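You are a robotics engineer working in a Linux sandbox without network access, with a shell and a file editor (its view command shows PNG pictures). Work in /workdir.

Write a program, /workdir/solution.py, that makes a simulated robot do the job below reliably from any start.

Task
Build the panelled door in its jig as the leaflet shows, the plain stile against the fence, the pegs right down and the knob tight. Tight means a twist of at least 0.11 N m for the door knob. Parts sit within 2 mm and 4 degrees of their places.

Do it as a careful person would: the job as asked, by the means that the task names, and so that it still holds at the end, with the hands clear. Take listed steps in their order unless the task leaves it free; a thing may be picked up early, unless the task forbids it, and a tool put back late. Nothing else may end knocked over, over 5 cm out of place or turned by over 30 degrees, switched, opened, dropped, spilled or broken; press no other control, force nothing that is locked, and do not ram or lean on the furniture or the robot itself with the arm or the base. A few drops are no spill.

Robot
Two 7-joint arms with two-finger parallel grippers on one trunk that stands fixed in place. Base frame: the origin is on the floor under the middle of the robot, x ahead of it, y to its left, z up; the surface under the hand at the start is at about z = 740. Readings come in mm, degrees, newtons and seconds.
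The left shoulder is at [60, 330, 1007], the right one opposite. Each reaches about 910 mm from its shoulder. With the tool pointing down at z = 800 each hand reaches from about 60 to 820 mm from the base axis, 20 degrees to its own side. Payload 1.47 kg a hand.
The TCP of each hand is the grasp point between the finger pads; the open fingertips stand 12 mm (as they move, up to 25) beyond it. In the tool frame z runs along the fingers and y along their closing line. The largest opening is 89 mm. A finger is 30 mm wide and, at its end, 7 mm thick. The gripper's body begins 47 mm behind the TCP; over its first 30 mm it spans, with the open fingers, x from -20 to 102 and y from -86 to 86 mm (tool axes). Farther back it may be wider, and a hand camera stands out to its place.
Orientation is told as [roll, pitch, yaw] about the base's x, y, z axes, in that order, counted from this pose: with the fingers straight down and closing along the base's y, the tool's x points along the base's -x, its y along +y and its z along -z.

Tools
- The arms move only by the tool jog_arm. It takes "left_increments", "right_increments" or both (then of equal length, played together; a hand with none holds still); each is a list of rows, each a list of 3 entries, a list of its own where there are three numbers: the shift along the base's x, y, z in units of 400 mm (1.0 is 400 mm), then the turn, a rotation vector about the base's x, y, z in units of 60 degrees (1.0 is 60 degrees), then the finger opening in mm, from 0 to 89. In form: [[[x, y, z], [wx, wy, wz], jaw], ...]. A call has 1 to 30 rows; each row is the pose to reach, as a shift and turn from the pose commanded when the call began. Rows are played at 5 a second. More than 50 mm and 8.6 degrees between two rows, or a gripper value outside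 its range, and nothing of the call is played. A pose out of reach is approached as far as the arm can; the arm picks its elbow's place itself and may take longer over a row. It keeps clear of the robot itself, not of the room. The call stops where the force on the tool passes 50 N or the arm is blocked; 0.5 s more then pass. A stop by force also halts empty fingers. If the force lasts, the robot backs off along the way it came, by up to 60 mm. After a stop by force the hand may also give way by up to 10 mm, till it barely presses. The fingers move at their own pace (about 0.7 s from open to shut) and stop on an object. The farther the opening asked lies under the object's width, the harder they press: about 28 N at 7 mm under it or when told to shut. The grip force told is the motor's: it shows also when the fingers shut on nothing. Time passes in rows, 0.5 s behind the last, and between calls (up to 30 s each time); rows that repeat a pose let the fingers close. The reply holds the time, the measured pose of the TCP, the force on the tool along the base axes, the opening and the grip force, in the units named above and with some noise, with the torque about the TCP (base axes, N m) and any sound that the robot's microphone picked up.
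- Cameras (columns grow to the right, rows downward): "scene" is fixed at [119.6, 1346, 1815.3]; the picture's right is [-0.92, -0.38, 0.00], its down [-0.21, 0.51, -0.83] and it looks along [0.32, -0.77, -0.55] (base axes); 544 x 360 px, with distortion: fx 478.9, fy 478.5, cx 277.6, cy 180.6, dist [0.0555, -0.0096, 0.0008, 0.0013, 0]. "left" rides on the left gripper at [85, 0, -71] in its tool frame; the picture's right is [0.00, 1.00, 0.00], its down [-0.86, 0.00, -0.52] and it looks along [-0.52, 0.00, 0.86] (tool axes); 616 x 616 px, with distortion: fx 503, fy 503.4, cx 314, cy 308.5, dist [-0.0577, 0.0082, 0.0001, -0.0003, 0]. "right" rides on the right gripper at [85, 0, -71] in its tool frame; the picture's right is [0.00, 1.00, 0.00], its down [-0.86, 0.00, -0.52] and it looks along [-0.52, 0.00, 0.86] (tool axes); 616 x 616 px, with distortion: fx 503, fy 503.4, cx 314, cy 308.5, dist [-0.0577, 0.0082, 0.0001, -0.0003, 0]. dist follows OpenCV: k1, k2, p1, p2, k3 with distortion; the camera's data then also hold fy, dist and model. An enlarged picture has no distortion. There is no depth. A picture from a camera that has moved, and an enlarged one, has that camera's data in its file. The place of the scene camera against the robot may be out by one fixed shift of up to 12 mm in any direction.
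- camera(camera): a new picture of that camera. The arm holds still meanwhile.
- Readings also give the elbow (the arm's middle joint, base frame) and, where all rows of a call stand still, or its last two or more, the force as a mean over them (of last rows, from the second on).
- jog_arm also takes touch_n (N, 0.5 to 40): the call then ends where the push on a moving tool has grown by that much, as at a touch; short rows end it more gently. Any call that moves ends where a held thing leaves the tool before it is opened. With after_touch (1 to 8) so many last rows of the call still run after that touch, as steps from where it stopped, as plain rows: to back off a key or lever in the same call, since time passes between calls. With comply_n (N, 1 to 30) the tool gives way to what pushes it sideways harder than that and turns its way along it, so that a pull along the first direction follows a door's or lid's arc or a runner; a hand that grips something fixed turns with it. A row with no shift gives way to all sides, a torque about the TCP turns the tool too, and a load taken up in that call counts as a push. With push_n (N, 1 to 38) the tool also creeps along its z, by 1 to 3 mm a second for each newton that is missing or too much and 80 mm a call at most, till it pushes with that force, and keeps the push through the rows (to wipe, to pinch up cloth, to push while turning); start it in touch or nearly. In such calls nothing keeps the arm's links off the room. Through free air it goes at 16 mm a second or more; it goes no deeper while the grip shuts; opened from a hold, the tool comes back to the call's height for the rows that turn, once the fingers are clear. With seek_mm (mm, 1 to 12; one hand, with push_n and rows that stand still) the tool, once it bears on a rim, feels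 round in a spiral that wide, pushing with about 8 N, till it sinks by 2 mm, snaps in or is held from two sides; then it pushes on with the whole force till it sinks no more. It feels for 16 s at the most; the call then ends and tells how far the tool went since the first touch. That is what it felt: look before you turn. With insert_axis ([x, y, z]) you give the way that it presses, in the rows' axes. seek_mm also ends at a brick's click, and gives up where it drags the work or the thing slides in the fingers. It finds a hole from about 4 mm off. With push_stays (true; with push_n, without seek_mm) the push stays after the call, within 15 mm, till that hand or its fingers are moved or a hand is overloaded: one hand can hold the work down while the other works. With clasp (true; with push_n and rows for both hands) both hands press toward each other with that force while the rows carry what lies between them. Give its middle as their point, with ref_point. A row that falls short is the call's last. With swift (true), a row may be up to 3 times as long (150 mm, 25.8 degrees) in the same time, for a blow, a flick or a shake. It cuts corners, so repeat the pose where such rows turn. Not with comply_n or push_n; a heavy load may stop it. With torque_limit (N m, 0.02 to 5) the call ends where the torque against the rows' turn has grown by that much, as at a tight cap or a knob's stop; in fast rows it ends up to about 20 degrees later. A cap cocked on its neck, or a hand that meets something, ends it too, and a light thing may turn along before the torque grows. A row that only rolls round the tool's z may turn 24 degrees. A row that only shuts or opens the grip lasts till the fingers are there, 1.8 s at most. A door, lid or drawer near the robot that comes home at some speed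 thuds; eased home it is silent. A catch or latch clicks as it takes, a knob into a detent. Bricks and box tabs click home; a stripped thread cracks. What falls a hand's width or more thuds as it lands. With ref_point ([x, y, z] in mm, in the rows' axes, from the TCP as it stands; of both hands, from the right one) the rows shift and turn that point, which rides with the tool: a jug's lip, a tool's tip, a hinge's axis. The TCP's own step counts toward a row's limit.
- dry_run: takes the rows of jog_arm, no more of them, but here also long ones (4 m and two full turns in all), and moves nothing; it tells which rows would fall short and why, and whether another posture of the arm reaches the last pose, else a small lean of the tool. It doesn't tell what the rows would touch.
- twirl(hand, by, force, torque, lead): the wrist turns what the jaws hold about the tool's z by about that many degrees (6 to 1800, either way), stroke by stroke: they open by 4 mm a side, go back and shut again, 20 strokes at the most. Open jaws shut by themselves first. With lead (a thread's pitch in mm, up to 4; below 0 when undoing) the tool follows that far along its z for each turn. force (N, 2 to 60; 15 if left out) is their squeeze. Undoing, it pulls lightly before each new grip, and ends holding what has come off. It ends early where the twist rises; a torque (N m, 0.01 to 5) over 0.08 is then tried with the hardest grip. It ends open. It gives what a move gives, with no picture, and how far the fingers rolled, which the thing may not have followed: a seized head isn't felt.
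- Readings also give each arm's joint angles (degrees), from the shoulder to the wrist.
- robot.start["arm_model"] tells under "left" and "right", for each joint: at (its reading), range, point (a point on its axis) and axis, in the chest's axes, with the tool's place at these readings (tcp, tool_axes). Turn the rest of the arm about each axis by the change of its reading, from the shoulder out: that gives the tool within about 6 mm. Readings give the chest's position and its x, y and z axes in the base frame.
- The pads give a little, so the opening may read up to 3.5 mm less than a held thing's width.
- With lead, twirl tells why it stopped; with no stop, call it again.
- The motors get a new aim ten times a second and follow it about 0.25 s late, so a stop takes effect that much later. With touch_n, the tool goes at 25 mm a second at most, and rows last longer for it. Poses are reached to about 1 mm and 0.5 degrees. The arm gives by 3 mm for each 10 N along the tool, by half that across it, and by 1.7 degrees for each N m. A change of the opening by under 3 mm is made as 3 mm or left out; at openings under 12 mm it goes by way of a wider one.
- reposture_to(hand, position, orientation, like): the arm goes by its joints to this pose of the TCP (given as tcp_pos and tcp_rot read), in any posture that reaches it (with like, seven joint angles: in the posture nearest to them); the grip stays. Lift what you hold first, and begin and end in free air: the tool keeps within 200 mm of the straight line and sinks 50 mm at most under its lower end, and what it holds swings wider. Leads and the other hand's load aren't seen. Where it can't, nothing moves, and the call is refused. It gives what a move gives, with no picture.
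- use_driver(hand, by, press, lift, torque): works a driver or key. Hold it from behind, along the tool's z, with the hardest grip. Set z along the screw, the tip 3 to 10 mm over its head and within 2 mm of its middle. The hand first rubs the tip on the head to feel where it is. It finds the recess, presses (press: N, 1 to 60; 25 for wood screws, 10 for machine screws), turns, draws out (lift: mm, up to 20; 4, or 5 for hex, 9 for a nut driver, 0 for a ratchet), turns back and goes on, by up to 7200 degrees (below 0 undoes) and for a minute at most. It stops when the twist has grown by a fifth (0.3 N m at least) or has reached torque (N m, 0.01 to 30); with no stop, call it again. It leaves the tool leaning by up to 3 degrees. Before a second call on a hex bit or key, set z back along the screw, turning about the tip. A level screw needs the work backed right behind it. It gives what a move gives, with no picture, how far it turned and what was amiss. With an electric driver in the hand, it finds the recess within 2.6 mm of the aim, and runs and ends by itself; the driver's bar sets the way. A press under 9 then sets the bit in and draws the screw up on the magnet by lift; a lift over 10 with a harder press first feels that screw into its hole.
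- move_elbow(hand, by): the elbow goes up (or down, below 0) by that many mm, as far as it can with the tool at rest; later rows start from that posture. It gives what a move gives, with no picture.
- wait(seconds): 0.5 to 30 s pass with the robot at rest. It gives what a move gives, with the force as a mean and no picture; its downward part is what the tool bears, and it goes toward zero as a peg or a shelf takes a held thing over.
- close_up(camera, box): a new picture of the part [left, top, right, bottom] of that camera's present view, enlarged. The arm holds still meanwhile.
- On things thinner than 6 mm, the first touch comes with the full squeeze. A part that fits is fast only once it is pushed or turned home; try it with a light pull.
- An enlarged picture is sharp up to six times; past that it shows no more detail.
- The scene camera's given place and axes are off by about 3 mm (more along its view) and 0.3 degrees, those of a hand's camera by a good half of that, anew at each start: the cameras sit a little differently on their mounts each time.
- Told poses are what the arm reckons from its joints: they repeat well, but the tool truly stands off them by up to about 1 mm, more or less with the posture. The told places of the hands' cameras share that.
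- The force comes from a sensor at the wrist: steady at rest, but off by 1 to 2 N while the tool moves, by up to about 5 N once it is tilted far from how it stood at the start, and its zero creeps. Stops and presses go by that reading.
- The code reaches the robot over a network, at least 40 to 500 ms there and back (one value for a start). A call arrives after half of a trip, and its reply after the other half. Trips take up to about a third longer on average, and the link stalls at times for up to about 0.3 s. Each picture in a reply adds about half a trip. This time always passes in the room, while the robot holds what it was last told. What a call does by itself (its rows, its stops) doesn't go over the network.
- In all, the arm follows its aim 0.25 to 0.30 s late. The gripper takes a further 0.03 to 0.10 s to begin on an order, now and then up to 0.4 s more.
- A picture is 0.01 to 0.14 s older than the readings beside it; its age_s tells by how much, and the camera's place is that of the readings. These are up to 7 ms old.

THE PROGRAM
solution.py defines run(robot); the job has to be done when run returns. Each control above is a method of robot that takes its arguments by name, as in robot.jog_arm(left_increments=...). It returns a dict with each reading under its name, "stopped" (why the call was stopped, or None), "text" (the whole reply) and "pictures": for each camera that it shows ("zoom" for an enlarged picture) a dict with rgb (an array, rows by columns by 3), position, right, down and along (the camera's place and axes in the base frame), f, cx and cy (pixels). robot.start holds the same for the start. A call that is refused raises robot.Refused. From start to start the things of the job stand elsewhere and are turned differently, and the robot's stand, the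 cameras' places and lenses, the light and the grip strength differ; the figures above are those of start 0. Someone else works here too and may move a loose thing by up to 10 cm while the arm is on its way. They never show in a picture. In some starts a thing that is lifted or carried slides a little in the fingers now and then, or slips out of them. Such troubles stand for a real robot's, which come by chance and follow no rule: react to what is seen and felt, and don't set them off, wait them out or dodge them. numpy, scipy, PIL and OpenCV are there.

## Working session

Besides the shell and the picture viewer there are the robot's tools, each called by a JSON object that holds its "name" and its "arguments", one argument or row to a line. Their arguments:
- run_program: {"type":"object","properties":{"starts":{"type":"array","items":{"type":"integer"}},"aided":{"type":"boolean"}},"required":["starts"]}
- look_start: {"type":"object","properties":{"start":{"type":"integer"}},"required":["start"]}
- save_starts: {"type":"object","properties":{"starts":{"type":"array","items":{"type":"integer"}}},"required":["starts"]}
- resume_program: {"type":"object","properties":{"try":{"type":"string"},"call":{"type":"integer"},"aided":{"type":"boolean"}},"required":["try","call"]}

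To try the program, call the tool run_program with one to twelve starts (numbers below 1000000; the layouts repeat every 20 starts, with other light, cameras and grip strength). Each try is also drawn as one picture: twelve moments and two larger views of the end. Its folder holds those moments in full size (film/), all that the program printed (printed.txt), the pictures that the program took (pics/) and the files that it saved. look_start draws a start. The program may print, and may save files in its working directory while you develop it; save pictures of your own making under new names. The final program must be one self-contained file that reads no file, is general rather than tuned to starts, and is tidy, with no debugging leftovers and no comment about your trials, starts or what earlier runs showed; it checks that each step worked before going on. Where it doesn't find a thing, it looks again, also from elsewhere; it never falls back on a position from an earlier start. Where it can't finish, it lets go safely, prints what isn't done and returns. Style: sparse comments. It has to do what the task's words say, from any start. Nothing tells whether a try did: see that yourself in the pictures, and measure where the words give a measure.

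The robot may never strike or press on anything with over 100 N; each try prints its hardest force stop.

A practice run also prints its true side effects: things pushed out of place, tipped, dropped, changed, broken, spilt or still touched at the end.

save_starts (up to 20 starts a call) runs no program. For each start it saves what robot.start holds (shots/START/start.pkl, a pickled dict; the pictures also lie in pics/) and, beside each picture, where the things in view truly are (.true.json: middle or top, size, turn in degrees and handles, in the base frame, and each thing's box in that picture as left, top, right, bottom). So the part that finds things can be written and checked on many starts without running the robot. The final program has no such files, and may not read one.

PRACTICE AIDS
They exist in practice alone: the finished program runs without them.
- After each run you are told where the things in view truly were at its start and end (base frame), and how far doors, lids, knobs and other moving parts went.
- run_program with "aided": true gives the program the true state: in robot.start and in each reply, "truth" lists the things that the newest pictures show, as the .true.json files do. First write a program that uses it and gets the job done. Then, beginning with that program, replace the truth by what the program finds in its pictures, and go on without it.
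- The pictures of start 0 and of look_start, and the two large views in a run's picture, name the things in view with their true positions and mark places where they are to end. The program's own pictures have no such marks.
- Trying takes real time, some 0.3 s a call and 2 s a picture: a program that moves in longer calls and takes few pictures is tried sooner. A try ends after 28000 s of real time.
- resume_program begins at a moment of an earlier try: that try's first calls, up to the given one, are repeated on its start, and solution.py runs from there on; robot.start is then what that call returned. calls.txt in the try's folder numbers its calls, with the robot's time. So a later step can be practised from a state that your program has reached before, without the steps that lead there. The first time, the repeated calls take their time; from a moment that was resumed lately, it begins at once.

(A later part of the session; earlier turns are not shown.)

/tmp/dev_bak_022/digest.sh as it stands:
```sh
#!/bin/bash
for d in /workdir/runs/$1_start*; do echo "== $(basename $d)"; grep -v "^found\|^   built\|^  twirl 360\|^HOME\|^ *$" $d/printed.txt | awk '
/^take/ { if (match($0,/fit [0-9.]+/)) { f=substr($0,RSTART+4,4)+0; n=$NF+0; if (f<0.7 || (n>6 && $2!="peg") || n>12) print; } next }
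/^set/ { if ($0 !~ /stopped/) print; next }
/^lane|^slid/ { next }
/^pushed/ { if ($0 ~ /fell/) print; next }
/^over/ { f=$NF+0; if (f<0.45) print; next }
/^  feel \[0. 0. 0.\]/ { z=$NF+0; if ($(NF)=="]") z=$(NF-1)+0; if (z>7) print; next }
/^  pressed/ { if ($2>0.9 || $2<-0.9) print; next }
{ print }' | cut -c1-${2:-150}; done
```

```bash
cd /workdir; ls; wc -l dev/s[0-9]*.py solution.py; cat dev/build.sh; cat tmp/x.py; cat dev/digest.sh
```

```text
dev
pics
runs
shots
solution.py
start0
tmp
   106 dev/s0_head.py
   160 dev/s1_shapes.py
   263 dev/s2_vision.py
   257 dev/s2b_find.py
   180 dev/s3_arm.py
   474 dev/s4_bench.py
   425 dev/s5_door.py
  1876 solution.py
  3741 total
#!/bin/bash
cd /workdir; cat dev/s[0-9]*.py > dev/all.py; cat dev/all.py "$@" > solution.py


def log(*a):
    print(*a)
np.set_printoptions(suppress=True, precision=1)
_run = run
def run(robot):
    try:
        _run(robot)
    finally:
        print(' ' * 2100)
#!/bin/bash
for d in /workdir/runs/$1_start${3:-*}; do echo "== $(basename $d)"; grep -v "^   built\|^  twirl 360\|^HOME\|^ *$\|^go [a-z]* None" $d/printed.txt | awk '
/^found/ { if (!started) next }
/^take/ { started=1; if (match($0,/fit [0-9.]+/)) { f=substr($0,RSTART+4,4)+0; n=$NF+0; if (f<0.7 || (n>7 && $2!="peg") || n>12 || $0 !~ /^take[^|]*\|[^,]*, tilt 0.0/) print; } next }
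/^set/ { if ($0 !~ /stopped/) print; next }
/^lane|^slid/ { next }
/^reposture/ { r++; next }
/^pushed/ { if ($2=="rail" || $(NF-4)+0>2) print; next }
/^over/ { f=$NF+0; if (f<0.45) print; next }
/^  feel \[0. 0. 0.\]/ { z=$NF+0; if ($(NF)=="]") z=$(NF-1)+0; if (z>7) print; next }
/^  pressed/ { if ($2>0.9 || $2<-0.9) print; next }
/^  stud/ { if ($NF<0.5) print; next }
/^  twirl.*torque asked/ { next }
{ print }
END { print "repostures", r+0 }' | cut -c1-${2:-150}; done
```

```bash
cd /workdir; cat dev/s0_head.py dev/s1_shapes.py dev/s2_vision.py
```

```text
"""Builds the panelled door in its jig, in the leaflet's order.

Lengths are in mm, angles in degrees. A hand's frame has its origin at the TCP, x away from its
camera, y along the closing line and z up the fingers. A part's frame has its origin in the
middle of its underside, x along it, and its groove (if it has just one) toward -y.
"""
import functools
import itertools
import math
from collections import Counter, namedtuple

import cv2
import numpy as np
from scipy.ndimage import gaussian_filter1d
from scipy.optimize import linprog
from scipy.spatial.transform import Rotation

TABLE = 740.0
UP = np.array([0.0, 0.0, 1.0])


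class Trouble(Exception):
    """A step went wrong in a way that a fresh look and another try may mend."""


class GiveUp(Exception):
    """The job cannot be finished."""


def vec(*values):
    return np.array(values, float)


def unit(v):
    return v / (np.linalg.norm(v, axis=-1, keepdims=True) + 1e-9)


def wrap(angle, period=360.0):
    return (angle + period / 2) % period - period / 2


def turn(yaw=0.0, pitch=0.0, roll=0.0):
    return Rotation.from_euler('xyz', [roll, pitch, yaw], degrees=True).as_matrix()


def spin(rotvec):
    return Rotation.from_rotvec(rotvec, degrees=True).as_matrix()


def rotvec(matrix):
    return Rotation.from_matrix(matrix).as_rotvec(degrees=True)


class Pose:
    def __init__(self, p=(0, 0, 0), R=None):
        self.p = np.array(p, float)
        self.R = np.eye(3) if R is None else np.array(R, float)

    def __call__(self, points):
        return np.asarray(points, float) @ self.R.T + self.p

    def __mul__(self, other):
        return Pose(self(other.p), self.R @ other.R)

    def inv(self):
        return Pose(-self.p @ self.R, self.R.T)

    def local(self, points):
        return (np.asarray(points, float) - self.p) @ self.R

    def shifted(self, d):
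        return Pose(self.p + d, self.R)

    def raised(self, dz):
        return self.shifted(dz * UP)

    def at_height(self, z):
        return self.raised(z - self.p[2])

    @property
    def yaw(self):
        return math.degrees(math.atan2(-self.R[0, 1], self.R[1, 1]))

    @property
    def tilt(self):
        return math.degrees(math.acos(max(-1.0, min(self.R[2, 2], 1.0))))

    def __repr__(self):
        return '(%.1f, %.1f, %.1f | yaw %.1f, tilt %.1f)' % (*self.p, self.yaw, self.tilt)


def flat(x, y, z, yaw=0.0):
    return Pose((x, y, z), turn(yaw))


OPEN = 89.0
LENS = vec(-85.0, 0.0, 70.6)
LENS_TILT = 31.2
CAMERA = Pose(LENS, turn(0, -LENS_TILT) @ np.array([[0, 1, 0], [1, 0, 0], [0, 0, -1.0]]))


def tip_depth(gap):
    """How far the fingertips stand beyond the TCP; they swing on 55 mm links."""
    return np.sqrt(55.0 ** 2 - (35.5 - (OPEN - gap) / 2) ** 2) - 29.9


# ---------------------------------------------------------------- shapes

HOLE = 5.25
BOARD = 12.0
STUD = vec(0, 2, 18)
# The knob stands this high on the start of its thread, and its axis leans this far when it lies on its side.
THREAD = 6.0
KNOB_LEAN = 72.0
KNOB_POSTURES = [turn(), turn(0, 180)] + [turn(yaw, KNOB_LEAN) for yaw in range(0, 360, 30)]


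class Shape:
    """A thing's material and its boxes (x0, x1, y0, y1, z0, z1)."""

    def __init__(self, stuff, boxes):
        self.stuff = stuff
        self.boxes = np.array(boxes, float).reshape(-1, 3, 2)
        self.low, self.high = self.boxes[:, :, 0].min(0), self.boxes[:, :, 1].max(0)

    def contains(self, points):
        points = np.asarray(points)[..., None, :]
        return ((self.boxes[:, :, 0] < points) & (points < self.boxes[:, :, 1])).all(-1).any(-1)


class Flat(Shape):
    """With points on its main face, and along the upper edges of its first boxes and holes."""

    def __init__(self, stuff, boxes, holes=(), edged=None, pitch=3.0):
        super().__init__(stuff, boxes)
        self.holes = holes
        rows = []
        for box in self.boxes[:edged]:
            for axis, end in itertools.product((0, 1), (0, 1)):
                low, high = box[1 - axis]
                out = np.eye(3)[axis] * (2 * end - 1)
                for s in np.linspace(low + 2.5, high - 2.5, int((high - low - 5) / pitch) + 2):
                    point = vec(s, s, box[2, 1])
                    point[axis] = box[axis, end]
                    if not (self.contains(point + 0.3 * (out - UP)) or self.contains(point + 0.3 * (UP - out))):
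                        rows.append((*point, *out, box[2, 1] - box[2, 0]))
        for x, y, z in holes:
            for a in np.arange(16) * np.pi / 8:
                radial = vec(np.cos(a), np.sin(a), 0)
                rows.append((*(vec(x, y, z) + HOLE * radial), *-radial, 0.0))
        rows = np.array(rows)
        self.points, self.normals, self.drops = rows[:, :3], rows[:, 3:6], rows[:, 6]
        (x0, x1), (y0, y1), (_, top) = self.boxes[0]
        xs, ys = (np.linspace(a + 6, b - 6, 11 if b - a > 100 else 3) for a, b in ((x0, x1), (y0, y1)))
        self.face = np.array(list(itertools.product(xs, ys, [top])))
        self.skin = np.array([(x, y, box[2, 0]) for box in self.boxes
                              for x in np.linspace(*box[0] + (2, -2), 25) for y in np.linspace(*box[1] + (2, -2), 5)])


class OnEdge(Flat):
    """A flat part on its narrow side. The points on its face keep out of the dark groove."""

    def __init__(self, shape):
        super().__init__(shape.stuff, [(*shape.boxes[0, 0], -9, 9, 0, np.ptp(shape.boxes[0, 1]))])
        self.face[:, 1] = np.resize((-6, 6, 6, -6, -6, 6), len(self.face))


class Turned(Shape):
    """A body of revolution about z, in convex pieces of (height, radius) rings."""

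    def __init__(self, stuff, pieces, boxes, face):
        super().__init__(stuff, boxes)
        self.face = np.array(face, float)
        a = np.arange(32) * np.pi / 16
        self.pieces = [np.vstack([np.c_[r * np.cos(a), r * np.sin(a), z + 0 * a] for z, r in piece])
                       for piece in pieces]
        self.skin = np.vstack(self.pieces + [piece[:-32] + f * (piece[32:] - piece[:-32])
                                             for piece in self.pieces for f in np.arange(1, 6) / 6])


STILE = Flat('oak', [(-130, 130, -18, 18, 0, 18)], [(-109, -5, 18), (109, -5, 18)])
SHAPES = {
    'plain stile': STILE,
    'knob stile': STILE,
    'rail': Flat('oak', [(-61.8, 61.8, -20, 20, 0, 18), (-88.6, 88.6, -13, 11, 6, 12), (-68, 68, 11, 20, 6, 12)],
                  [(-75, -1, 12), (75, -1, 12)]),
    'muntin': Flat('oak', [(-89.5, 89.5, -16, 16, 0, 18), (-95.7, 95.7, -9, 9, 6, 12)]),
    'panel': Flat('pine', [(-96, 96, -29, 29, 6.5, 11), (-89.5, 89.5, -22.5, 22.5, 0, 11.5),
                            (-82, 82, -15, 15, 0, 16)], edged=1),
    'rack': Flat('beech', [(-82, 82, -20, 20, 0, 16)]),
    # The jig's origin is on the board, in the middle of the fence's inner face; x points to the fence.
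    'jig': Flat('beech', [(0, 22, -155, 155, 0, 9), (-26, 0, 131, 155, 0, 9), (-26, 0, -155, -131, 0, 9),
                          (-36, -26, 133, 155, 0, 9), (-36, -26, -155, -133, 0, 9),
                          (-248, 22, -155, 155, -BOARD, 0)], edged=3),
    # The leaflet leans back from its lower edge, in whose middle its origin lies.
    'leaflet': Flat('paper', [(h / 2, 195, -212, 212, h, h + 30) for h in range(0, 270, 30)], edged=1),
    'stud': Turned('steel', [[(0.5, 2.8), (11, 2.8), (12, 2.2)]], [(-3, 3, -3, 3, 0, 12)], [(0, 0, z) for z in (3, 6, 9)]),
    'peg': Turned('walnut', [[(0, 3), (3, 5), (37, 5), (40, 3)]], [(-5, 5, -5, 5, 0, 40)],
                  [(0, 0, z) for z in range(3, 39, 3)]),
    'knob': Turned('walnut', [[(10, 7.25), (16.5, 15), (23, 15), (26.5, 9.5), (27, 2)], [(0, 10), (2, 10), (6, 7.25)],
                              [(6, 7.25), (10, 7.25)]], [(-14, 14, -14, 14, 14, 27), (-10, 10, -10, 10, 0, 14)],
                   list(itertools.product((-7, 0, 7), (-7, 0, 7), (20,)))),
}
ON_EDGE = {kind + ' on edge': kind for kind in ('plain stile', 'knob stile', 'rail', 'muntin')}
SHAPES.update({name: OnEdge(SHAPES[kind]) for name, kind in ON_EDGE.items()})
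PARTS = {'plain stile': 1, 'rail': 2, 'panel': 2, 'muntin': 1, 'knob stile': 1, 'peg': 4, 'knob': 1}


class Thing:
    def __init__(self, kind, pose, fit=0.0):
        self.kind, self.pose, self.fit = kind, pose, fit
        self.shape = SHAPES[kind]
        self.built = False

    @property
    def part(self):
        return ON_EDGE.get(self.kind, self.kind)

    @property
    def middle(self):
        return self.pose((self.shape.low + self.shape.high) / 2)

    @property
    def round(self):
        return isinstance(self.shape, Turned)

    @property
    def lying(self):
        return self.round and self.pose.tilt > 20

    def moved(self, middle, R=None):
        """A copy with its middle at that point."""
        R = self.pose.R if R is None else R
        return Thing(self.kind, Pose(middle - R @ self.pose.local(self.middle), R))

    def __repr__(self):
        return '%s %r' % (self.kind, self.pose)


def corners(box):
    return np.array(list(itertools.product(*box)))


def finger_boxes(gap):
    """Each finger's plate, rib and links, in the hand's frame."""
    tip, inner = -tip_depth(gap), gap / 2
    boxes = []
    for side in (1, -1):
        for half, thick, z0, z1 in ((16, 7.5, 0, 40), (8, 13.5, 8, 40), (14, 19, 38, 48), (8, 33, 48, 58)):
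            boxes.append([(-half, half), sorted((side * inner, side * (inner + thick))), (tip + z0, tip + z1)])
    return np.array(boxes, float)


def hidden(eye, points, things):
    """Which points have one of the things between themselves and the eye."""
    covered = np.zeros(len(points), bool)
    for thing in things:
        start, end = thing.pose.local(eye), thing.pose.local(points)
        ray = end - start
        ray[np.abs(ray) < 1e-6] = 1e-6
        for box in thing.shape.boxes:
            a, b = (box[:, 0] + 0.2 - start) / ray, (box[:, 1] - 0.2 - start) / ray
            covered |= np.maximum(np.minimum(a, b).max(1), 0) < np.minimum(np.maximum(a, b).min(1), 1)
    return covered


# ---------------------------------------------------------------- pictures and edge fitting

# log(R/G), log(G) and log(B/G), counted from the bench top's.
TINTS = {'bench': [(0, 0, 0)], 'oak': [(0.50, 0.2, -0.25)], 'pine': [(0.33, 0.6, -0.02)],
         'beech': [(0.43, 0.35, -0.09)], 'walnut': [(0.55, -0.55, -0.03), (0.61, -1.05, -0.16)],
         'board': [(0.38, -0.35, 0.09)], 'paper': [(0.21, 0.65, 0.2)], 'steel': [(0.25, 0.3, 0.1)]}
TINT_SPREAD = vec(0.09, 0.36, 0.09)


def likeness(tint, stuff):
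    """Near 1 where the tint is that of this material."""
    misfit = np.min([(((tint - one) / TINT_SPREAD) ** 2).sum(-1) for one in TINTS[stuff]], 0)
    return (1 / (1 + (misfit / 3.5) ** 3)).astype(np.float32)


class View:
    """One picture of a hand's camera. mount corrects the told place of the camera."""

    def __init__(self, picture, hand_pose, gap, mount=None, green=(-0.19, 4.7, -0.25)):
        self.image = np.asarray(picture['rgb'], np.float32)
        logs = np.log(cv2.GaussianBlur(self.image, (0, 0), 0.8) + 8)
        tint = logs - logs[..., 1:2] * (1, 0, 1)
        bench = (tint[..., 0] < -0.04) & (tint[..., 2] < -0.06) & (tint[..., 0] + tint[..., 2] < -0.28)
        self.green = np.median(tint[bench], 0) if bench.mean() > 0.08 else green
        self.tint = (tint - self.green).astype(np.float32)
        self.size = vec(*self.image.shape[1::-1])
        self.focal = vec(picture['f'], picture.get('fy', picture['f']))
        self.centre = vec(picture['cx'], picture['cy'])
        self.dist = np.array(picture['dist'], float) if 'dist' in picture else np.zeros(5)
        self.hand, self.gap = hand_pose, gap
        self.told = hand_pose * CAMERA
        self.correct(mount or Pose())

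    def correct(self, mount):
        self.camera = self.told * mount
        self.eye = self.camera.p
        self.fingers = np.zeros(self.image.shape[:2], np.uint8)
        for box in finger_boxes(self.gap):
            hull = cv2.convexHull(self.project(self.hand(corners(box))).round().astype(np.int32))
            cv2.fillConvexPoly(self.fingers, hull, 1)
        self.fingers = cv2.dilate(self.fingers, np.ones((13, 13), np.uint8))

    def project(self, points):
        q = self.camera.local(points)
        xy = np.clip(q[..., :2] / np.maximum(q[..., 2:], 1.0), -1.6, 1.6)
        x, y = xy[..., 0], xy[..., 1]
        k1, k2, p1, p2, k3 = self.dist
        r2 = x * x + y * y
        gain = 1 + r2 * (k1 + r2 * (k2 + r2 * k3))
        bent = np.stack([x * gain + 2 * p1 * x * y + p2 * (r2 + 2 * x * x),
                         y * gain + p1 * (r2 + 2 * y * y) + 2 * p2 * x * y], -1)
        return bent * self.focal + self.centre

    def on_plane(self, pixels, z):
        plain = ((np.asarray(pixels, float) - self.centre) / self.focal).reshape(-1, 1, 2)
        xy = cv2.undistortPoints(plain, np.eye(3), self.dist).reshape(-1, 2)
        rays = np.c_[xy, np.ones(len(xy))] @ self.camera.R.T
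        return self.eye + rays * ((z - self.eye[2]) / np.minimum(rays[:, 2], -1e-3))[:, None]

    def shows(self, pixels, border=4):
        inside = ((pixels > border) & (pixels < self.size - 1 - border)).all(-1)
        u, v = np.moveaxis(np.clip(pixels, 0, self.size - 1).astype(int), -1, 0)
        return inside & (self.fingers[v, u] == 0)

    def sample(self, pixels, image=None):
        image = self.image if image is None else image
        grid = np.atleast_3d(pixels).astype(np.float32) if pixels.ndim == 3 else pixels[:, None].astype(np.float32)
        values = cv2.remap(image, grid[..., 0], grid[..., 1], cv2.INTER_LINEAR, borderMode=cv2.BORDER_REPLICATE)
        return values if pixels.ndim == 3 else values[:, 0]

    def scale(self, point):
        """Pixels to the millimetre at that point."""
        return self.focal[0] / max(self.camera.local(point)[2], 20.0)

    def find_edges(self, pixels, normals, span, inner, shaded=False):
        """Along each normal, the offset to the clearest step away from the inner colour, and its height."""
        steps = np.arange(-np.ceil(span) - 3, np.ceil(span) + 3.1, 0.5)
        along = normals[:, ::-1] * (1, -1)
        lines = pixels[:, None] + steps[None, :, None] * normals[:, None]
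        profile = sum(self.sample(lines + t * along[:, None]) for t in (-1.5, -0.5, 0.5, 1.5)) / 4
        if shaded:
            profile *= np.clip(np.linalg.norm(inner) / (np.linalg.norm(profile, axis=-1, keepdims=True) + 1), 1, 3.5)
        slope = gaussian_filter1d(profile, 1.6, axis=1, order=1, mode='nearest') * 2
        beyond = profile[:, np.minimum(np.arange(len(steps)) + 5, len(steps) - 1)]
        before = profile[:, np.maximum(np.arange(len(steps)) - 5, 0)]
        away = unit(beyond - inner)
        # Light changes the inner colour's brightness but hardly its hue.
        unlike = np.linalg.norm(unit(before) - unit(inner), axis=-1)
        response = np.maximum((slope * away).sum(-1), 0) / (1 + (unlike / 0.2) ** 2)
        best = (response * np.exp(-0.4 * (steps / span) ** 2) * (np.abs(steps) <= span)).argmax(1)
        rows = np.arange(len(pixels))
        signal = (slope * unit(beyond - before)[rows, best][:, None]).sum(-1)
        for _ in range(2):
            best = np.clip(best, 2, len(steps) - 3)
            best = best + np.stack([signal[rows, best + k] for k in (-1, 0, 1)]).argmax(0) - 1
        a, b, c = (signal[rows, best + k] for k in (-1, 0, 1))
        offset = steps[best] + 0.5 * np.clip((a - c) / np.minimum(2 * (a - 2 * b + c), -1e-6), -1, 1)
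        contrast = np.where((b >= a) & (b >= c), response[rows, best], 0)
        return offset, contrast / (np.linalg.norm(before[rows, best], axis=-1) + 60)


def outline(view, thing, others, fine):
    """The thing's visible edge points in the room, with their pixels and outward normals."""
    shape, pose = thing.shape, thing.pose
    if thing.round:
        hulls = []
        for piece in shape.pieces:
            ring = pose(piece)
            ring = ring[cv2.convexHull(view.project(ring).astype(np.float32), returnPoints=False)[:, 0]]
            hulls.append((ring, view.project(ring)))
        points, normals = [], []
        for ring, flat_ring in hulls:
            sides = np.roll(flat_ring, -1, 0) - flat_ring
            run = np.r_[0, np.cumsum(np.linalg.norm(sides, axis=1))]
            spots = np.linspace(0, run[-1], int(run[-1] / view.scale(pose.p) / 1.6) + 4, endpoint=False) + 1e-3
            i = np.searchsorted(run, spots) - 1
            f = ((spots - run[i]) / (run[i + 1] - run[i]))[:, None]
            for point, normal in zip(ring[i] * (1 - f) + np.roll(ring, -1, 0)[i] * f, unit(sides[i])[:, ::-1] * (1, -1)):
                probe = tuple(view.project(point) + 2 * normal)
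                if all(cv2.pointPolygonTest(h.astype(np.float32), probe, False) < 0 for _, h in hulls):
                    points.append(point)
                    normals.append(normal)
        points, normals = np.array(points), np.array(normals)
        pixels = view.project(points)
        keep = ~hidden(view.eye, points, others)
    else:
        points, out = pose(shape.points), shape.normals @ pose.R.T
        pixels = view.project(points)
        along = unit(view.project(points + 0.5 * np.cross(pose.R[:, 2], out)) - pixels)
        normals = along[:, ::-1] * (1, -1)
        normals *= np.sign(((view.project(points + 0.5 * out) - pixels) * normals).sum(1))[:, None]
        flank = ((view.project(points - shape.drops[:, None] * pose.R[:, 2]) - pixels) * normals).sum(1)
        flank /= view.scale(pose.p)
        # A narrow strip of side face beyond an edge would be taken for the edge.
        keep = (flank < 0.25) | (fine & (flank > 3.0))
        probes = points - 0.6 * out + 0.4 * pose.R[:, 2]
        keep &= ~hidden(view.eye, probes, others + [thing])
        for other in others:
            keep &= ~other.shape.contains(other.pose.local(points + 2 * out - 1.5 * pose.R[:, 2]))
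    keep &= view.shows(pixels) & view.shows(pixels + 4 * normals)
    return points[keep], pixels[keep], normals[keep]


def solve(rows, offsets, weights, prior, drift, width):
    """Robust least squares for a step, with a prior that pulls the drift back to zero."""
    step = np.zeros(rows.shape[1])
    for softness in (3, 2, 1.4, 1, 1):
        w = weights / (1 + ((offsets - rows @ step) / (softness * width)) ** 2) ** 2
        normal = (rows * w[:, None]).T @ rows + np.diag(prior ** -2.0)
        step = np.linalg.solve(normal, rows.T @ (w * offsets) - drift / prior ** 2)
    return step


def sensitivity(view, points, normals, pivot):
    """How far each edge pixel moves along its normal for a shift (mm) or a turn (degrees) about pivot."""
    base = view.project(points)
    shift = np.stack([((view.project(points + 0.1 * e) - base) * normals).sum(1) * 10 for e in np.eye(3)], 1)
    return np.c_[shift, np.radians(np.cross(points - pivot, shift))]


# How far a fit may move a thing: three shifts and three turns.
FAST = 1e-4
LEVEL = vec(30, 30, FAST, FAST, FAST, 20)
SHIFT = vec(30, 30, FAST, FAST, FAST, FAST)
LEANING = vec(30, 30, 1.0, 1.0, 1.0, 20)


def refine(thing, view, others=(), prior=None, spans=(5, 3, 1.6, 1.0, 1.0), frame=np.eye(3)):
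    """A copy of the thing, fitted to the view's edges. Its fit is the share of its edges and colour that is there."""
    others = [t for t in others if t is not thing]
    thing = Thing(thing.kind, thing.pose)
    if prior is None and thing.round:
        prior = SHIFT if abs(thing.pose.R[2, 2]) > 0.9 else LEVEL
    elif prior is None:
        prior = LEVEL if thing.pose.tilt < 0.5 else LEANING
    drift = np.zeros(6)
    for span in spans:
        points, pixels, normals = outline(view, thing, others, span < 1.5)
        if len(points) < 8:
            return thing
        pivot, scale = thing.middle, view.scale(points.mean(0))
        inner = np.median(view.sample(pixels - 0.7 * (min(span, 4) * scale + 2) * normals), 0)
        offsets, contrast = view.find_edges(pixels, normals, max(span * scale, 1.5), inner, thing.shape.stuff == 'walnut')
        rows = sensitivity(view, points, normals, pivot) / scale
        rows, offsets = np.c_[rows[:, :3] @ frame, rows[:, 3:] @ frame], offsets / scale
        weights = np.clip((contrast * (1.4 if thing.round else 1) - 0.015) / 0.05, 0, 1)
        width = max(0.32 if thing.round else 0.25, 0.4 / scale)
        step = solve(rows, offsets, weights * 0.2 / width ** 2, prior, drift, width + max(span - 1.2, 0) / 3)
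        drift += step
        R = spin(frame @ step[3:])
        thing.pose = Pose(pivot + frame @ step[:3] + R @ (thing.pose.p - pivot), R @ thing.pose.R)
    found = (weights > 0.15) & (np.abs(offsets - rows @ step) < 2.2 * width)
    # An edge that has other wood close below it often does not show, so its lack counts for less.
    faint = hidden(view.eye, view.on_plane(pixels + 2 * scale * normals, points[:, 2] - 10), others) & (not thing.round)
    face = thing.pose(thing.shape.face)
    face = face[in_sight(view, face, others)]
    if len(face):
        colour = likeness(view.sample(view.project(face), view.tint), thing.shape.stuff).mean()
        thing.fit = np.average(found, weights=np.where(faint & ~found, 0.2, 1)) * min(1.0, colour + 0.25)
    if thing.kind == 'knob' and unit(thing.pose.local(view.eye))[2] < -0.6:
        thing.fit *= 1.25 if shows_bore(view, thing) else 0.6
    return thing


def shows_bore(view, knob):
    """Whether the dark hole shows in the middle of the knob's foot."""
    middle, rim = (view.sample(view.project(knob.pose([radius * turn(angle)[:, 0] for angle in range(0, 360, 45)]))).sum(1)
                   for radius in (1.5, 6.5))
    return middle.min() < 0.55 * np.median(rim)


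def in_sight(view, points, things=()):
    return view.shows(view.project(points)) & ~hidden(view.eye, points + 0.4 * UP, things)


def share_in_view(view, thing, others=()):
    points = thing.pose(thing.shape.face if thing.round else thing.shape.points)
    return in_sight(view, points, [t for t in others if t.kind != 'rack']).mean()


# The open left-hand finger's outline as its camera sees it: ends of straight edges, in the hand's frame.
FINGER_EDGES = np.array([[(-14.76, 47.6, -10.81), (-14.76, 50.8, -10.81)], [(-9, 44.63, -10.88), (10, 44.63, -10.88)],
                         [(14.9, 44.63, -6), (14.9, 44.63, 14)], [(-15.76, 51.58, -7), (-15.76, 51.58, 2)]])


def finger_outline(view):
    f = np.linspace(0, 1, 12)[:, None]
    points, normals = [], []
    for side in (1, -1):
        centre = view.project(view.hand(vec(0, 48 * side, 5)))
        for a, b in FINGER_EDGES * (1, side, 1):
            line = view.hand(a * (1 - f) + b * f)
            pixels = view.project(line)
            normal = unit(pixels[-1] - pixels[0])[::-1] * (1, -1)
            points.append(line)
            normals.append(np.tile(normal * np.sign((pixels[5] - centre) @ normal), (len(f), 1)))
    return np.vstack(points), np.vstack(normals)


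def find_mount(views):
    """How the camera truly sits against its told place, from where it sees its own open fingers."""
    drift = np.zeros(6)
    for view in views:
        view.correct(Pose())
    for span in (16, 10, 5, 2.5, 2):
        rows, offsets, weights = [], [], []
        for view in views:
            points, normals = finger_outline(view)
            pixels = view.project(points)
            inner = np.median(view.sample(pixels - (span + 2) * normals), 0)
            offset, contrast = view.find_edges(pixels, normals, span, inner)
            row = -sensitivity(view, points, normals, view.eye)
            rows.append(np.c_[row[:, :3] @ view.told.R, row[:, 3:] @ view.told.R])
            offsets.append(offset)
            weights.append(np.clip((contrast - 0.02) / 0.08, 0, 1))
        rows, offsets, weights = map(np.concatenate, (rows, offsets, weights))
        step = solve(rows, offsets, weights * 0.3 / len(views), vec(1.2, 1.2, 1.2, 0.08, 0.08, 0.08), drift, span / 3)
        drift += step
        for view in views:
            view.correct(Pose(drift[:3], spin(drift[3:])))
    return Pose(drift[:3], spin(drift[3:]))
```

```bash
cd /workdir; cat dev/s2b_find.py dev/s3_arm.py
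```

```text
# ---------------------------------------------------------------- finding things

class Mosaic:
    """The views laid together as seen from straight above, true for what lies at height z."""
    CORNER, CELL, SIZE = vec(160, -800), 2.0, (450, 800)

    def __init__(self, views, z):
        self.z = z
        cells = np.moveaxis(np.indices(self.SIZE), 0, -1)
        grid = np.dstack([self.CORNER + self.CELL * cells, np.full(self.SIZE, z)])
        nearest = np.full(self.SIZE, np.inf)
        layers = np.zeros((*self.SIZE, 9), np.float32)
        for view in views:
            pixels = view.project(grid)
            tint = view.sample(pixels, view.tint)
            slopes = [cv2.Sobel(tint, -1, *d) * vec(1, 0.5, 1) / 4 for d in ((0, 1), (1, 0))]
            distance = np.where(view.shows(pixels), np.linalg.norm(grid - view.eye, axis=-1), np.inf)
            layers[distance < nearest] = np.dstack([tint, *slopes])[distance < nearest]
            nearest = np.minimum(nearest, distance)
        self.seen, self.tint = np.isfinite(nearest), layers[..., :3]
        self.edges = []
        for a in np.arange(12) * np.pi / 12:
            step = np.linalg.norm(layers[..., 3:6] * np.cos(a) + layers[..., 6:] * np.sin(a), axis=-1)
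            self.edges.append(cv2.GaussianBlur(cv2.dilate(np.clip(step / 0.2 - 0.25, 0, 1), None), (3, 3), 0))
        self.edges = np.array(self.edges)
        green = cv2.erode(((likeness(self.tint, 'bench') > 0.5) & self.seen).astype(np.uint8), np.ones((7, 7)))
        self.bench = np.ones(self.SIZE, np.uint8)
        if green.any():
            self.bench = cv2.fillConvexPoly(green * 0, cv2.convexHull(cv2.findNonZero(green)), 1)
            self.bench = cv2.dilate(self.bench, np.ones((7, 7)))

    def cells(self, points):
        cells = np.rint((points[..., :2] - self.CORNER) / self.CELL).astype(int)
        return np.clip(cells[..., 0], 0, self.SIZE[0] - 1), np.clip(cells[..., 1], 0, self.SIZE[1] - 1)

    def places(self, mask):
        return self.CORNER + self.CELL * np.argwhere(mask)

    def match(self, kind, count):
        """The best places for a flat shape by its colour and outline: (score, x, y, yaw)."""
        shape = SHAPES[kind]
        colour = likeness(self.tint, shape.stuff) * self.seen
        solid = cv2.morphologyEx((colour > 0.3).astype(np.uint8), cv2.MORPH_CLOSE, np.ones((9, 9)))
        depth = cv2.distanceTransform(solid, cv2.DIST_L2, 3) * self.CELL
        spots = self.places(depth > np.ptp(shape.boxes[0, :2], axis=1).min() / 2 - 5)
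        centre = shape.face.mean(0)
        sides = []
        for normal in ((1, 0, 0), (-1, 0, 0), (0, 1, 0), (0, -1, 0)):
            points = shape.points[(shape.normals @ normal > 0.99) & (shape.drops > 0)]
            sides.append((points[np.linspace(0, len(points) - 1, 12).astype(int)] - centre, 90 * abs(normal[1])))
        found = []
        for yaw in np.arange(0, 360 if kind == 'jig' else 180, 1.5):
            R = turn(yaw)
            face = ((shape.face - centre) @ R.T)[:, :2]
            good = spots[sum(solid[self.cells(spots + corner)] for corner in face[[0, 2, -3, -1]]) > 2]
            inside = colour[self.cells(good[:, None] + face)].mean(1)
            good = good[inside > 0.55]
            if not len(good):
                continue
            edge = np.array([self.edges[int(round((yaw + facing) / 15)) % 12]
                             [self.cells(good[:, None] + (points @ R.T)[:, :2])].mean(1) for points, facing in sides])
            score = np.minimum(inside[inside > 0.55] + 0.15, 1) * edge.mean(0)
            found += [(score[i], *(good[i] - (R @ centre)[:2]), yaw) for i in np.argsort(-score)[:40]]
        best = []
        for one in sorted(found, reverse=True):
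            if len(best) < count and all(np.hypot(one[1] - b[1], one[2] - b[2]) > 20 for b in best):
                best.append(one)
        return best


def best_view(views, thing):
    return max(views, key=lambda view: share_in_view(view, thing) - np.linalg.norm(view.eye - thing.middle) / 2000)


def find_jig(views):
    for _, x, y, yaw in Mosaic(views, TABLE + BOARD + 9).match('jig', 2):
        jig = Thing('jig', flat(x, y, TABLE + BOARD, yaw))
        jig = refine(jig, best_view(views, jig))
        if jig.fit > 0.6:
            return jig
    return None


def find_leaflet(views):
    """The leaflet, by the long lower edge of the largest white patch on the bench."""
    mosaic = Mosaic(views, TABLE)
    paper = ((likeness(mosaic.tint, 'paper') > 0.5) & mosaic.seen & (mosaic.bench > 0)).astype(np.uint8)
    paper = cv2.morphologyEx(cv2.morphologyEx(paper, cv2.MORPH_CLOSE, np.ones((5, 5))), cv2.MORPH_OPEN, np.ones((3, 3)))
    patches = cv2.findContours(paper, cv2.RETR_EXTERNAL, cv2.CHAIN_APPROX_NONE)[0]
    if not patches:
        return None
    hull = cv2.approxPolyDP(cv2.convexHull(max(patches, key=len)), 2.5, True)[:, 0, ::-1]
    hull = mosaic.CORNER + mosaic.CELL * hull
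    for a, b in sorted(zip(hull, np.roll(hull, -1, 0)), key=lambda ends: (ends[0] + ends[1])[0]):
        if 385 < np.linalg.norm(b - a) < 450:
            return Thing('leaflet', flat(*(a + b) / 2, TABLE, wrap(np.degrees(np.arctan2(*(a - b)[::-1])) + 90, 180)))
    return None


def support(things, points):
    """For each point, the height of the highest surface over or under it."""
    heights = np.full(len(points), TABLE)
    for thing in things:
        if isinstance(thing.shape, Flat) and thing.kind != 'leaflet':
            local = thing.pose.local(np.c_[points[:, :2], np.full(len(points), thing.middle[2])])
            for box in thing.shape.boxes:
                over = ((box[:2, 0] < local[:, :2]) & (local[:, :2] < box[:2, 1])).all(1)
                heights[over] = np.maximum(heights[over], thing.pose(local[over] * (1, 1, 0) + box[2, 1] * UP)[:, 2])
    return heights


def settle(thing, things):
    """A copy of the thing, sunk and tipped onto what lies under it."""
    skin = thing.pose(thing.shape.skin)
    heights = support(things, skin)
    skin -= thing.middle
    if np.ptp(heights) < 0.5:
        return thing.moved(vec(*thing.middle[:2], heights[0] - skin[:, 2].min()))
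    z, a, b = linprog((1, 0, 0), -np.c_[np.ones(len(skin)), skin[:, :2]], skin[:, 2] - heights,
                      bounds=[(None, None), (-0.55, 0.55), (-0.55, 0.55)]).x
    return thing.moved(vec(*thing.middle[:2], z), spin(np.degrees(np.arctan([b, -a, 0]))) @ thing.pose.R)


def resting(thing, things):
    """The poses that a flat part may have here: level on one of the surfaces, or leaning across them."""
    heights = support(things, thing.pose(thing.shape.skin))
    levels = {round(z, 1) for z in heights if np.mean(np.abs(heights - z) < 0.5) > 0.4}
    return [thing.pose.at_height(z) for z in levels] + ([settle(thing, things).pose] if np.ptp(heights) > 2 else [])


def lodge(thing, view, pixel, things):
    """Where a round thing that shows at this pixel comes to rest. It slides off an edge that it barely reaches."""
    rest = thing.moved(vec(0, 0, TABLE + BOARD + 25))
    shifts = [(0, 0, 0)] + [(0, 2, 0), (0, -2, 0), (0, 0, 4.5), (0, 0, -4.5)] * thing.lying
    for _ in range(3):
        middle = view.on_plane(pixel, rest.middle[2])[0]
        rest = min((settle(thing.moved(middle + thing.pose.R @ shift), things) for shift in shifts),
                   key=lambda one: round(one.middle[2], 1))
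        if abs(rest.middle[2] - middle[2]) < 1:
            break
    x, y, _ = rest.pose.R[:, 2]
    heading = np.degrees(np.arctan2(y, x)) if np.hypot(x, y) > 0.02 else 0.0
    return rest.moved(view.on_plane(pixel, rest.middle[2])[0], turn(heading, rest.pose.tilt))


def overlap(a, b, slack=(1, 1, 3)):
    """The share of a's face that lies within b."""
    points = b.pose.local(a.pose(a.shape.face))
    return ((points > b.shape.low - slack) & (points < b.shape.high + slack)).all(1).mean()


def has_stud(view, stile):
    around = stile.pose([(x, 2 + y, z) for x in (-1.5, 0, 1.5) for y in (-1.5, 0, 1.5) for z in (23, 26, 29)])
    tint = view.sample(view.project(around), view.tint)
    wood = np.median(view.sample(view.project(stile.pose(stile.shape.face)), view.tint), 0)
    return np.percentile((tint - wood) @ (-1, 0, 1), 75) > 0.2


def find_flat(views, kinds, known, height=18, piled=False):
    """The flat things of these kinds that the views show, best first; with piled, also those right on top of known ones."""
    mosaic = Mosaic(views, TABLE + height)
    found = []
    for kind in {'plain stile' if kind == 'knob stile' else kind for kind in kinds}:
        for score, x, y, yaw in mosaic.match(kind, 6 + len(known)):
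            guess = Thing(kind, flat(x, y, mosaic.z - SHAPES[kind].face[0, 2], yaw))
            under = [t for t in known if t.kind in PARTS and overlap(guess, t, (8, 8, 30)) > 0.85]
            if score < 0.55 or any(not piled or t.shape is guess.shape for t in under):
                continue
            view, tries = best_view(views, guess), []
            for pose in resting(guess, known):
                # What lies higher or lower than the mosaic's plane shows off its place there.
                top = pose(guess.shape.face.mean(0))
                pose = pose.shifted(view.on_plane(view.project(vec(x, y, mosaic.z)), top[2])[0] - top)
                tries += [refine(Thing(kind, pose * flat(0, 0, 0, half)), view, known)
                          for half in ((0, 180) if guess.shape.holes else (0,))]
            thing = max(tries, key=lambda t: t.fit + 0.1 * (t.pose.tilt < 0.5))
            if kind == 'plain stile' and has_stud(view, thing):
                thing.kind = 'knob stile'
            thing.fit *= score
            found.append(thing)
    return best_apart([t for t in found if t.kind in kinds], known)


def find_on_edge(views, kinds, known):
    names = [name for name, kind in ON_EDGE.items() if kind in kinds]
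    return [thing for thing in find_flat(views, names, known, 38) if thing.fit > 0.7 and thing.pose.tilt < 5] if names else []


def find_at_fence(views, jig, known):
    """The plain stile, if it lies against the fence, where its outline merges with the jig's."""
    guess = Thing('plain stile', jig.pose * flat(STILE.low[1], 0, 0, -90))
    stile = refine(guess, best_view(views, guess), known)
    return [stile] if stile.fit > 0.7 else []


def best_apart(found, known):
    kept = []
    for thing in sorted(found, key=lambda t: -t.fit):
        if thing.fit > 0.45 and all(overlap(thing, other) < 0.5 for other in kept + known if other.kind in PARTS):
            kept.append(thing)
    return kept


def seated(things):
    """Pegs and knob as they would stand in the rack, in the built stiles' holes and on the stud."""
    guesses = []
    for thing in things:
        if thing.kind == 'rack':
            guesses += [Thing('peg', flat(*thing.pose(vec(x, 0, 4)))) for x in (-60, -20, 20, 60)]
        if thing.built and 'stile' in thing.kind:
            guesses += [Thing('peg', flat(*thing.pose(vec(x, y, 0)))) for x, y, _ in thing.shape.holes]
        if thing.built and thing.kind == 'knob stile':
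            guesses.append(Thing('knob', flat(*thing.pose(STUD + THREAD * UP))))
    return guesses


def dark_patches(view, bench):
    """The middle pixel, breadth, length and heading of each small patch of walnut on the bench."""
    mask = likeness(view.tint, 'walnut') > np.maximum(likeness(view.tint, 'board'), 0.6)
    mask = cv2.morphologyEx(mask.astype(np.uint8), cv2.MORPH_OPEN, np.ones((3, 3)))
    for patch in cv2.findContours(mask * (1 - view.fingers), cv2.RETR_EXTERNAL, cv2.CHAIN_APPROX_NONE)[0]:
        centre, size, angle = cv2.minAreaRect(view.on_plane(patch[:, 0], TABLE + 15)[:, :2].astype(np.float32))
        if 5 < min(size) < 42 and max(size) < 60 and bench.bench[bench.cells(vec(*centre))]:
            yield view.project(vec(*centre, TABLE + 15)), min(size), max(size), angle + 90 * (size[1] > size[0])


def find_again(view, thing, known):
    """A peg or the knob in a close view; the knob may be another way up than it seemed from afar."""
    guesses = [settle(Thing('knob', Pose(R=R)).moved(thing.middle), known) for R in KNOB_POSTURES if thing.kind == 'knob']
    return [refine(guess, view, known) for guess in guesses] + find_turned([view], [thing.kind], known)


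def find_turned(views, kinds, known):
    """Pegs and knob, standing or lying: dark patches that keep their place and outline in every view."""
    guesses, bench = seated(known), Mosaic(views, TABLE)
    taken = [thing for thing in known if thing.round]
    for view in views:
        for pixel, breadth, length, heading in dark_patches(view, bench):
            if any(np.linalg.norm(view.project(thing.middle) - pixel) < 8 * view.scale(thing.middle) for thing in taken):
                continue
            kind, turns = ('knob', KNOB_POSTURES) if breadth > 19 else ('peg', [turn()] + [turn(heading, 90)] * (length > 25))
            for guess in [lodge(Thing(kind, Pose(R=R)), view, pixel, known) for R in turns if kind in kinds]:
                if not any(other.kind == kind and np.linalg.norm(other.pose([(0, 0, 0), (0, 0, 20)])
                                                                 - guess.pose([(0, 0, 0), (0, 0, 20)])) < 4 for other in guesses):
                    guesses.append(guess)
    found = []
    for guess in guesses:
        shown = sorted((view for view in views if share_in_view(view, guess) > 0.99),
                       key=lambda view: np.linalg.norm(view.eye - guess.middle))
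        thing = refine(guess, shown[0], known, spans=(4, 2, 1, 1)) if guess.kind in kinds and shown else guess
        if thing.fit > 0.3:
            fits = [thing] + [refine(thing, view, known, spans=(4, 2, 1, 1)) for view in shown[1:3]]
            thing.fit = np.mean([t.fit * (np.linalg.norm(t.middle - thing.middle) < 6) for t in fits]) * (1 - 0.1 * thing.lying)
            found.append(thing)
    return best_apart(found, taken)


# ---------------------------------------------------------------- arms

WRIST_RANGE = (125.0, 630.0)


class Hand:
    def __init__(self, robot, side):
        self.robot, self.side = robot, side
        self.sign = 1 if side == 'left' else -1
        chest = Pose(robot.start['chest position'], np.array(robot.start['chest axes']).T)
        self.shoulder = chest(robot.start['arm_model'][side]['point'][0])
        self.read(robot.start)
        self.aim, self.jaw = self.pose, OPEN
        self.held = self.grip = self.width = None
        self.parked = False
        view = View(robot.start['pictures'][side], self.pose, self.gap)
        self.first_views, self.green = [view], view.green
        self.mount = find_mount(self.first_views)

    def look(self):
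        view = View(self.robot.camera(camera=self.side)['pictures'][self.side], self.pose, self.gap, self.mount, self.green)
        self.green = view.green
        if len(self.first_views) < 4 and self.gap > OPEN - 1:
            self.first_views.append(view)
            self.mount = find_mount(self.first_views)
        return view

    def read(self, reply):
        key = self.side + '_'
        self.pose = Pose(reply[key + 'tcp_pos'], turn(*reply[key + 'tcp_rot'][::-1]))
        self.force = np.array(reply[key + 'contact_force'])
        self.moment = np.array(reply[key + 'moment'])
        self.gap = reply[key + 'finger_gap']
        self.squeeze = reply[key + 'gripper_force']
        self.joints = reply[key + 'joint angles']
        self.reply = reply

    def stretch(self, pose):
        """The distance from shoulder to wrist, and the last joint's angle counted from its end."""
        x, y, z = pose.local(self.shoulder).tolist()
        return math.hypot(math.hypot(x, y) - 76, z - 247), (math.degrees(math.atan2(y, -x)) + 15 * self.sign) % 360

    def strain(self, *poses):
        """0 where the poses are easy to take one after the other, inf where they are not possible."""
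        worst, last = 0.0, None
        for pose in poses:
            reach, roll = self.stretch(pose)
            if not WRIST_RANGE[0] < reach < WRIST_RANGE[1] or not 25 < roll < 335:
                return np.inf
            if last is not None and abs(roll - last) > 180:
                return np.inf
            last = roll
            worst = max(worst, max(reach - 590, 200 - reach, 0) / 40 + max(abs(roll - 180) - 115, 0) / 40)
        return worst

    def play(self, rows, **options):
        """Plays (pose, jaw) rows; returns why they were stopped, or None."""
        self.parked = False
        for i in range(0, len(rows), 20):
            part = rows[i:i + 20]
            steps = [[((pose.p - self.aim.p) / 400).tolist(), (rotvec(pose.R @ self.aim.R.T) / 60).tolist(),
                      float(np.clip(jaw, 0, OPEN))] for pose, jaw in part]
            self.read(self.robot.jog_arm(**{self.side + '_increments': steps}, **options))
            self.aim, self.jaw = part[-1]
            stopped = self.reply['stopped']
            miss = self.pose.p - self.aim.p
            slew = rotvec(self.pose.R @ self.aim.R.T)
            loaded = np.linalg.norm(self.force) > 3
            if not stopped and not loaded and (np.linalg.norm(miss) > 3.5 or np.linalg.norm(slew) > 2.5):
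                log('SHORT', self.side, miss, slew, self.joints, self.reply['text'].split('chest axes')[-1][60:])
                stopped = 'fell short'
            if stopped:
                self.aim = self.pose
                return stopped
            if not loaded:
                # The commanded pose is not told; keep its estimate near what is measured.
                self.aim = Pose(self.aim.p + 0.35 * miss, spin(0.35 * slew) @ self.aim.R)
        return None

    def between(self, start, goal, step, long_way=False):
        """Poses from start to goal; with long_way the yaw keeps off the last joint's end."""
        swing = wrap(goal.yaw - start.yaw)
        if long_way:
            now = self.stretch(start)[1]
            if np.linalg.norm((start.p - self.aim.p)[:2]) < 1:
                now += 360 * round((180 + self.sign * self.joints[6] - now) / 360)
            bearing = [np.degrees(np.arctan2(*(q.p - self.shoulder)[1::-1])) for q in (start, goal)]
            guess = self.stretch(goal)[1] - now + wrap(bearing[1] - bearing[0])
            swing = guess + wrap(swing - guess)
        lean = turn(-start.yaw) @ start.R
        change = rotvec(turn(-goal.yaw) @ goal.R @ lean.T)
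        angle = np.hypot(swing, np.linalg.norm(change))
        count = int(max(np.linalg.norm(goal.p - start.p) / step, angle / min(7.5, 1.5 + step / 4))) + 1
        return [Pose(start.p + f * (goal.p - start.p), turn(start.yaw + f * swing) @ spin(f * change) @ lean)
                for f in np.arange(1, count + 1) / count]

    def line(self, goal, step=40.0, jaw=None, hold=0, **options):
        jaw = self.jaw if jaw is None else jaw
        poses = self.between(self.aim, goal, step) + [goal] * hold
        return self.play([(pose, jaw) for pose in poses], **options)

    def can_follow(self, poses):
        return all(WRIST_RANGE[0] - 5 < self.stretch(pose)[0] < WRIST_RANGE[1] + 8 for pose in poses)

    def route(self, start, stations, step):
        poses, last = [], start
        for station in stations:
            poses += self.between(last, station, step, long_way=True)
            last = station
        return poses

    def cramped(self):
        """Whether the arm has drifted into a posture that would cost it reach."""
        return self.joints[0] > 85 or self.joints[1] < -10 or self.joints[5] < 0

    def twirl(self, by, **options):
        self.read(self.robot.twirl(hand=self.side, by=by, **options))
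        self.aim, self.jaw = self.pose, self.gap
        return self.reply['fingers rolled'], self.reply['stopped']

    def reposture(self, goal):
        like = [-120, 50, 120, 120, -40, 90, self.sign * (self.stretch(goal)[1] - 180)]
        angles = Rotation.from_matrix(goal.R).as_euler('xyz', degrees=True)
        was = self.joints
        try:
            self.read(self.robot.reposture_to(hand=self.side, position=goal.p.tolist(),
                                              orientation=angles.tolist(), like=[float(a) for a in like]))
        except self.robot.Refused as why:
            print('The %s arm keeps its posture: %s' % (self.side, why))
        log('reposture', self.side, was, self.joints)
        self.aim = self.pose


def eye_pose(target, yaw, slant, distance, high=0.0):
    """The hand pose whose camera looks slant degrees off the vertical, with target high degrees above its middle."""
    R = turn(yaw, LENS_TILT - slant)
    along = turn(yaw, high - slant) @ -UP
    return Pose(target - distance * along - R @ LENS, R)


BODY = np.array([(-22, 22, -86, 86, 47, 77), (-104, -60, -48, 48, 52, 100), (-90, 50, -60, 60, 77, 150),
                 (-55, 55, -55, 55, 150, 300)], float).reshape(-1, 3, 2)


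@functools.lru_cache
def hand_boxes(gap):
    return np.vstack([finger_boxes(gap), BODY])


def lowest(pose, boxes):
    return pose.p[2] + (boxes.mean(2) @ pose.R[2] - np.ptp(boxes, axis=2) / 2 @ np.abs(pose.R[2])).min()


class Solids:
    """The things' boxes that reach above a height, to keep clear of."""

    def __init__(self, things, above=0.0):
        boxes = [(Pose((0, 0, 1e5)), np.zeros((3, 2)))]
        boxes += [(t.pose, box) for t in things for box in t.shape.boxes if t.pose(corners(box))[:, 2].max() > above]
        self.centres = np.array([pose(box.mean(1)) for pose, box in boxes])
        self.halves = np.array([np.ptp(box, axis=1) / 2 for _, box in boxes])
        self.axes = np.array([pose.R for pose, _ in boxes])

    def clearance(self, pose, boxes):
        """The least gap between these boxes, placed at pose, and the things'."""
        half = np.ptp(boxes, axis=2) / 2
        between = self.centres - pose(boxes.mean(2))[:, None]
        cross = np.abs(pose.R.T @ self.axes)
        mine = np.abs(between @ pose.R) - half[:, None] - np.einsum('mij,mj->mi', cross, self.halves)
        theirs = np.abs(np.einsum('nmi,mij->nmj', between, self.axes)) - self.halves - np.einsum('mij,ni->nmj', cross, half)
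        return np.maximum(mine, theirs).max(2).min()


def in_picture(pose, points):
    """The share of the points that a hand at this pose would see past its open fingers."""
    q = (pose * CAMERA).local(points)
    u, v = np.abs(q[:, 0] / q[:, 2]), q[:, 1] / q[:, 2]
    return np.mean((u < 0.56) & (np.abs(v) < 0.56) & ((v < 0.13) | (u < 0.28)))
```

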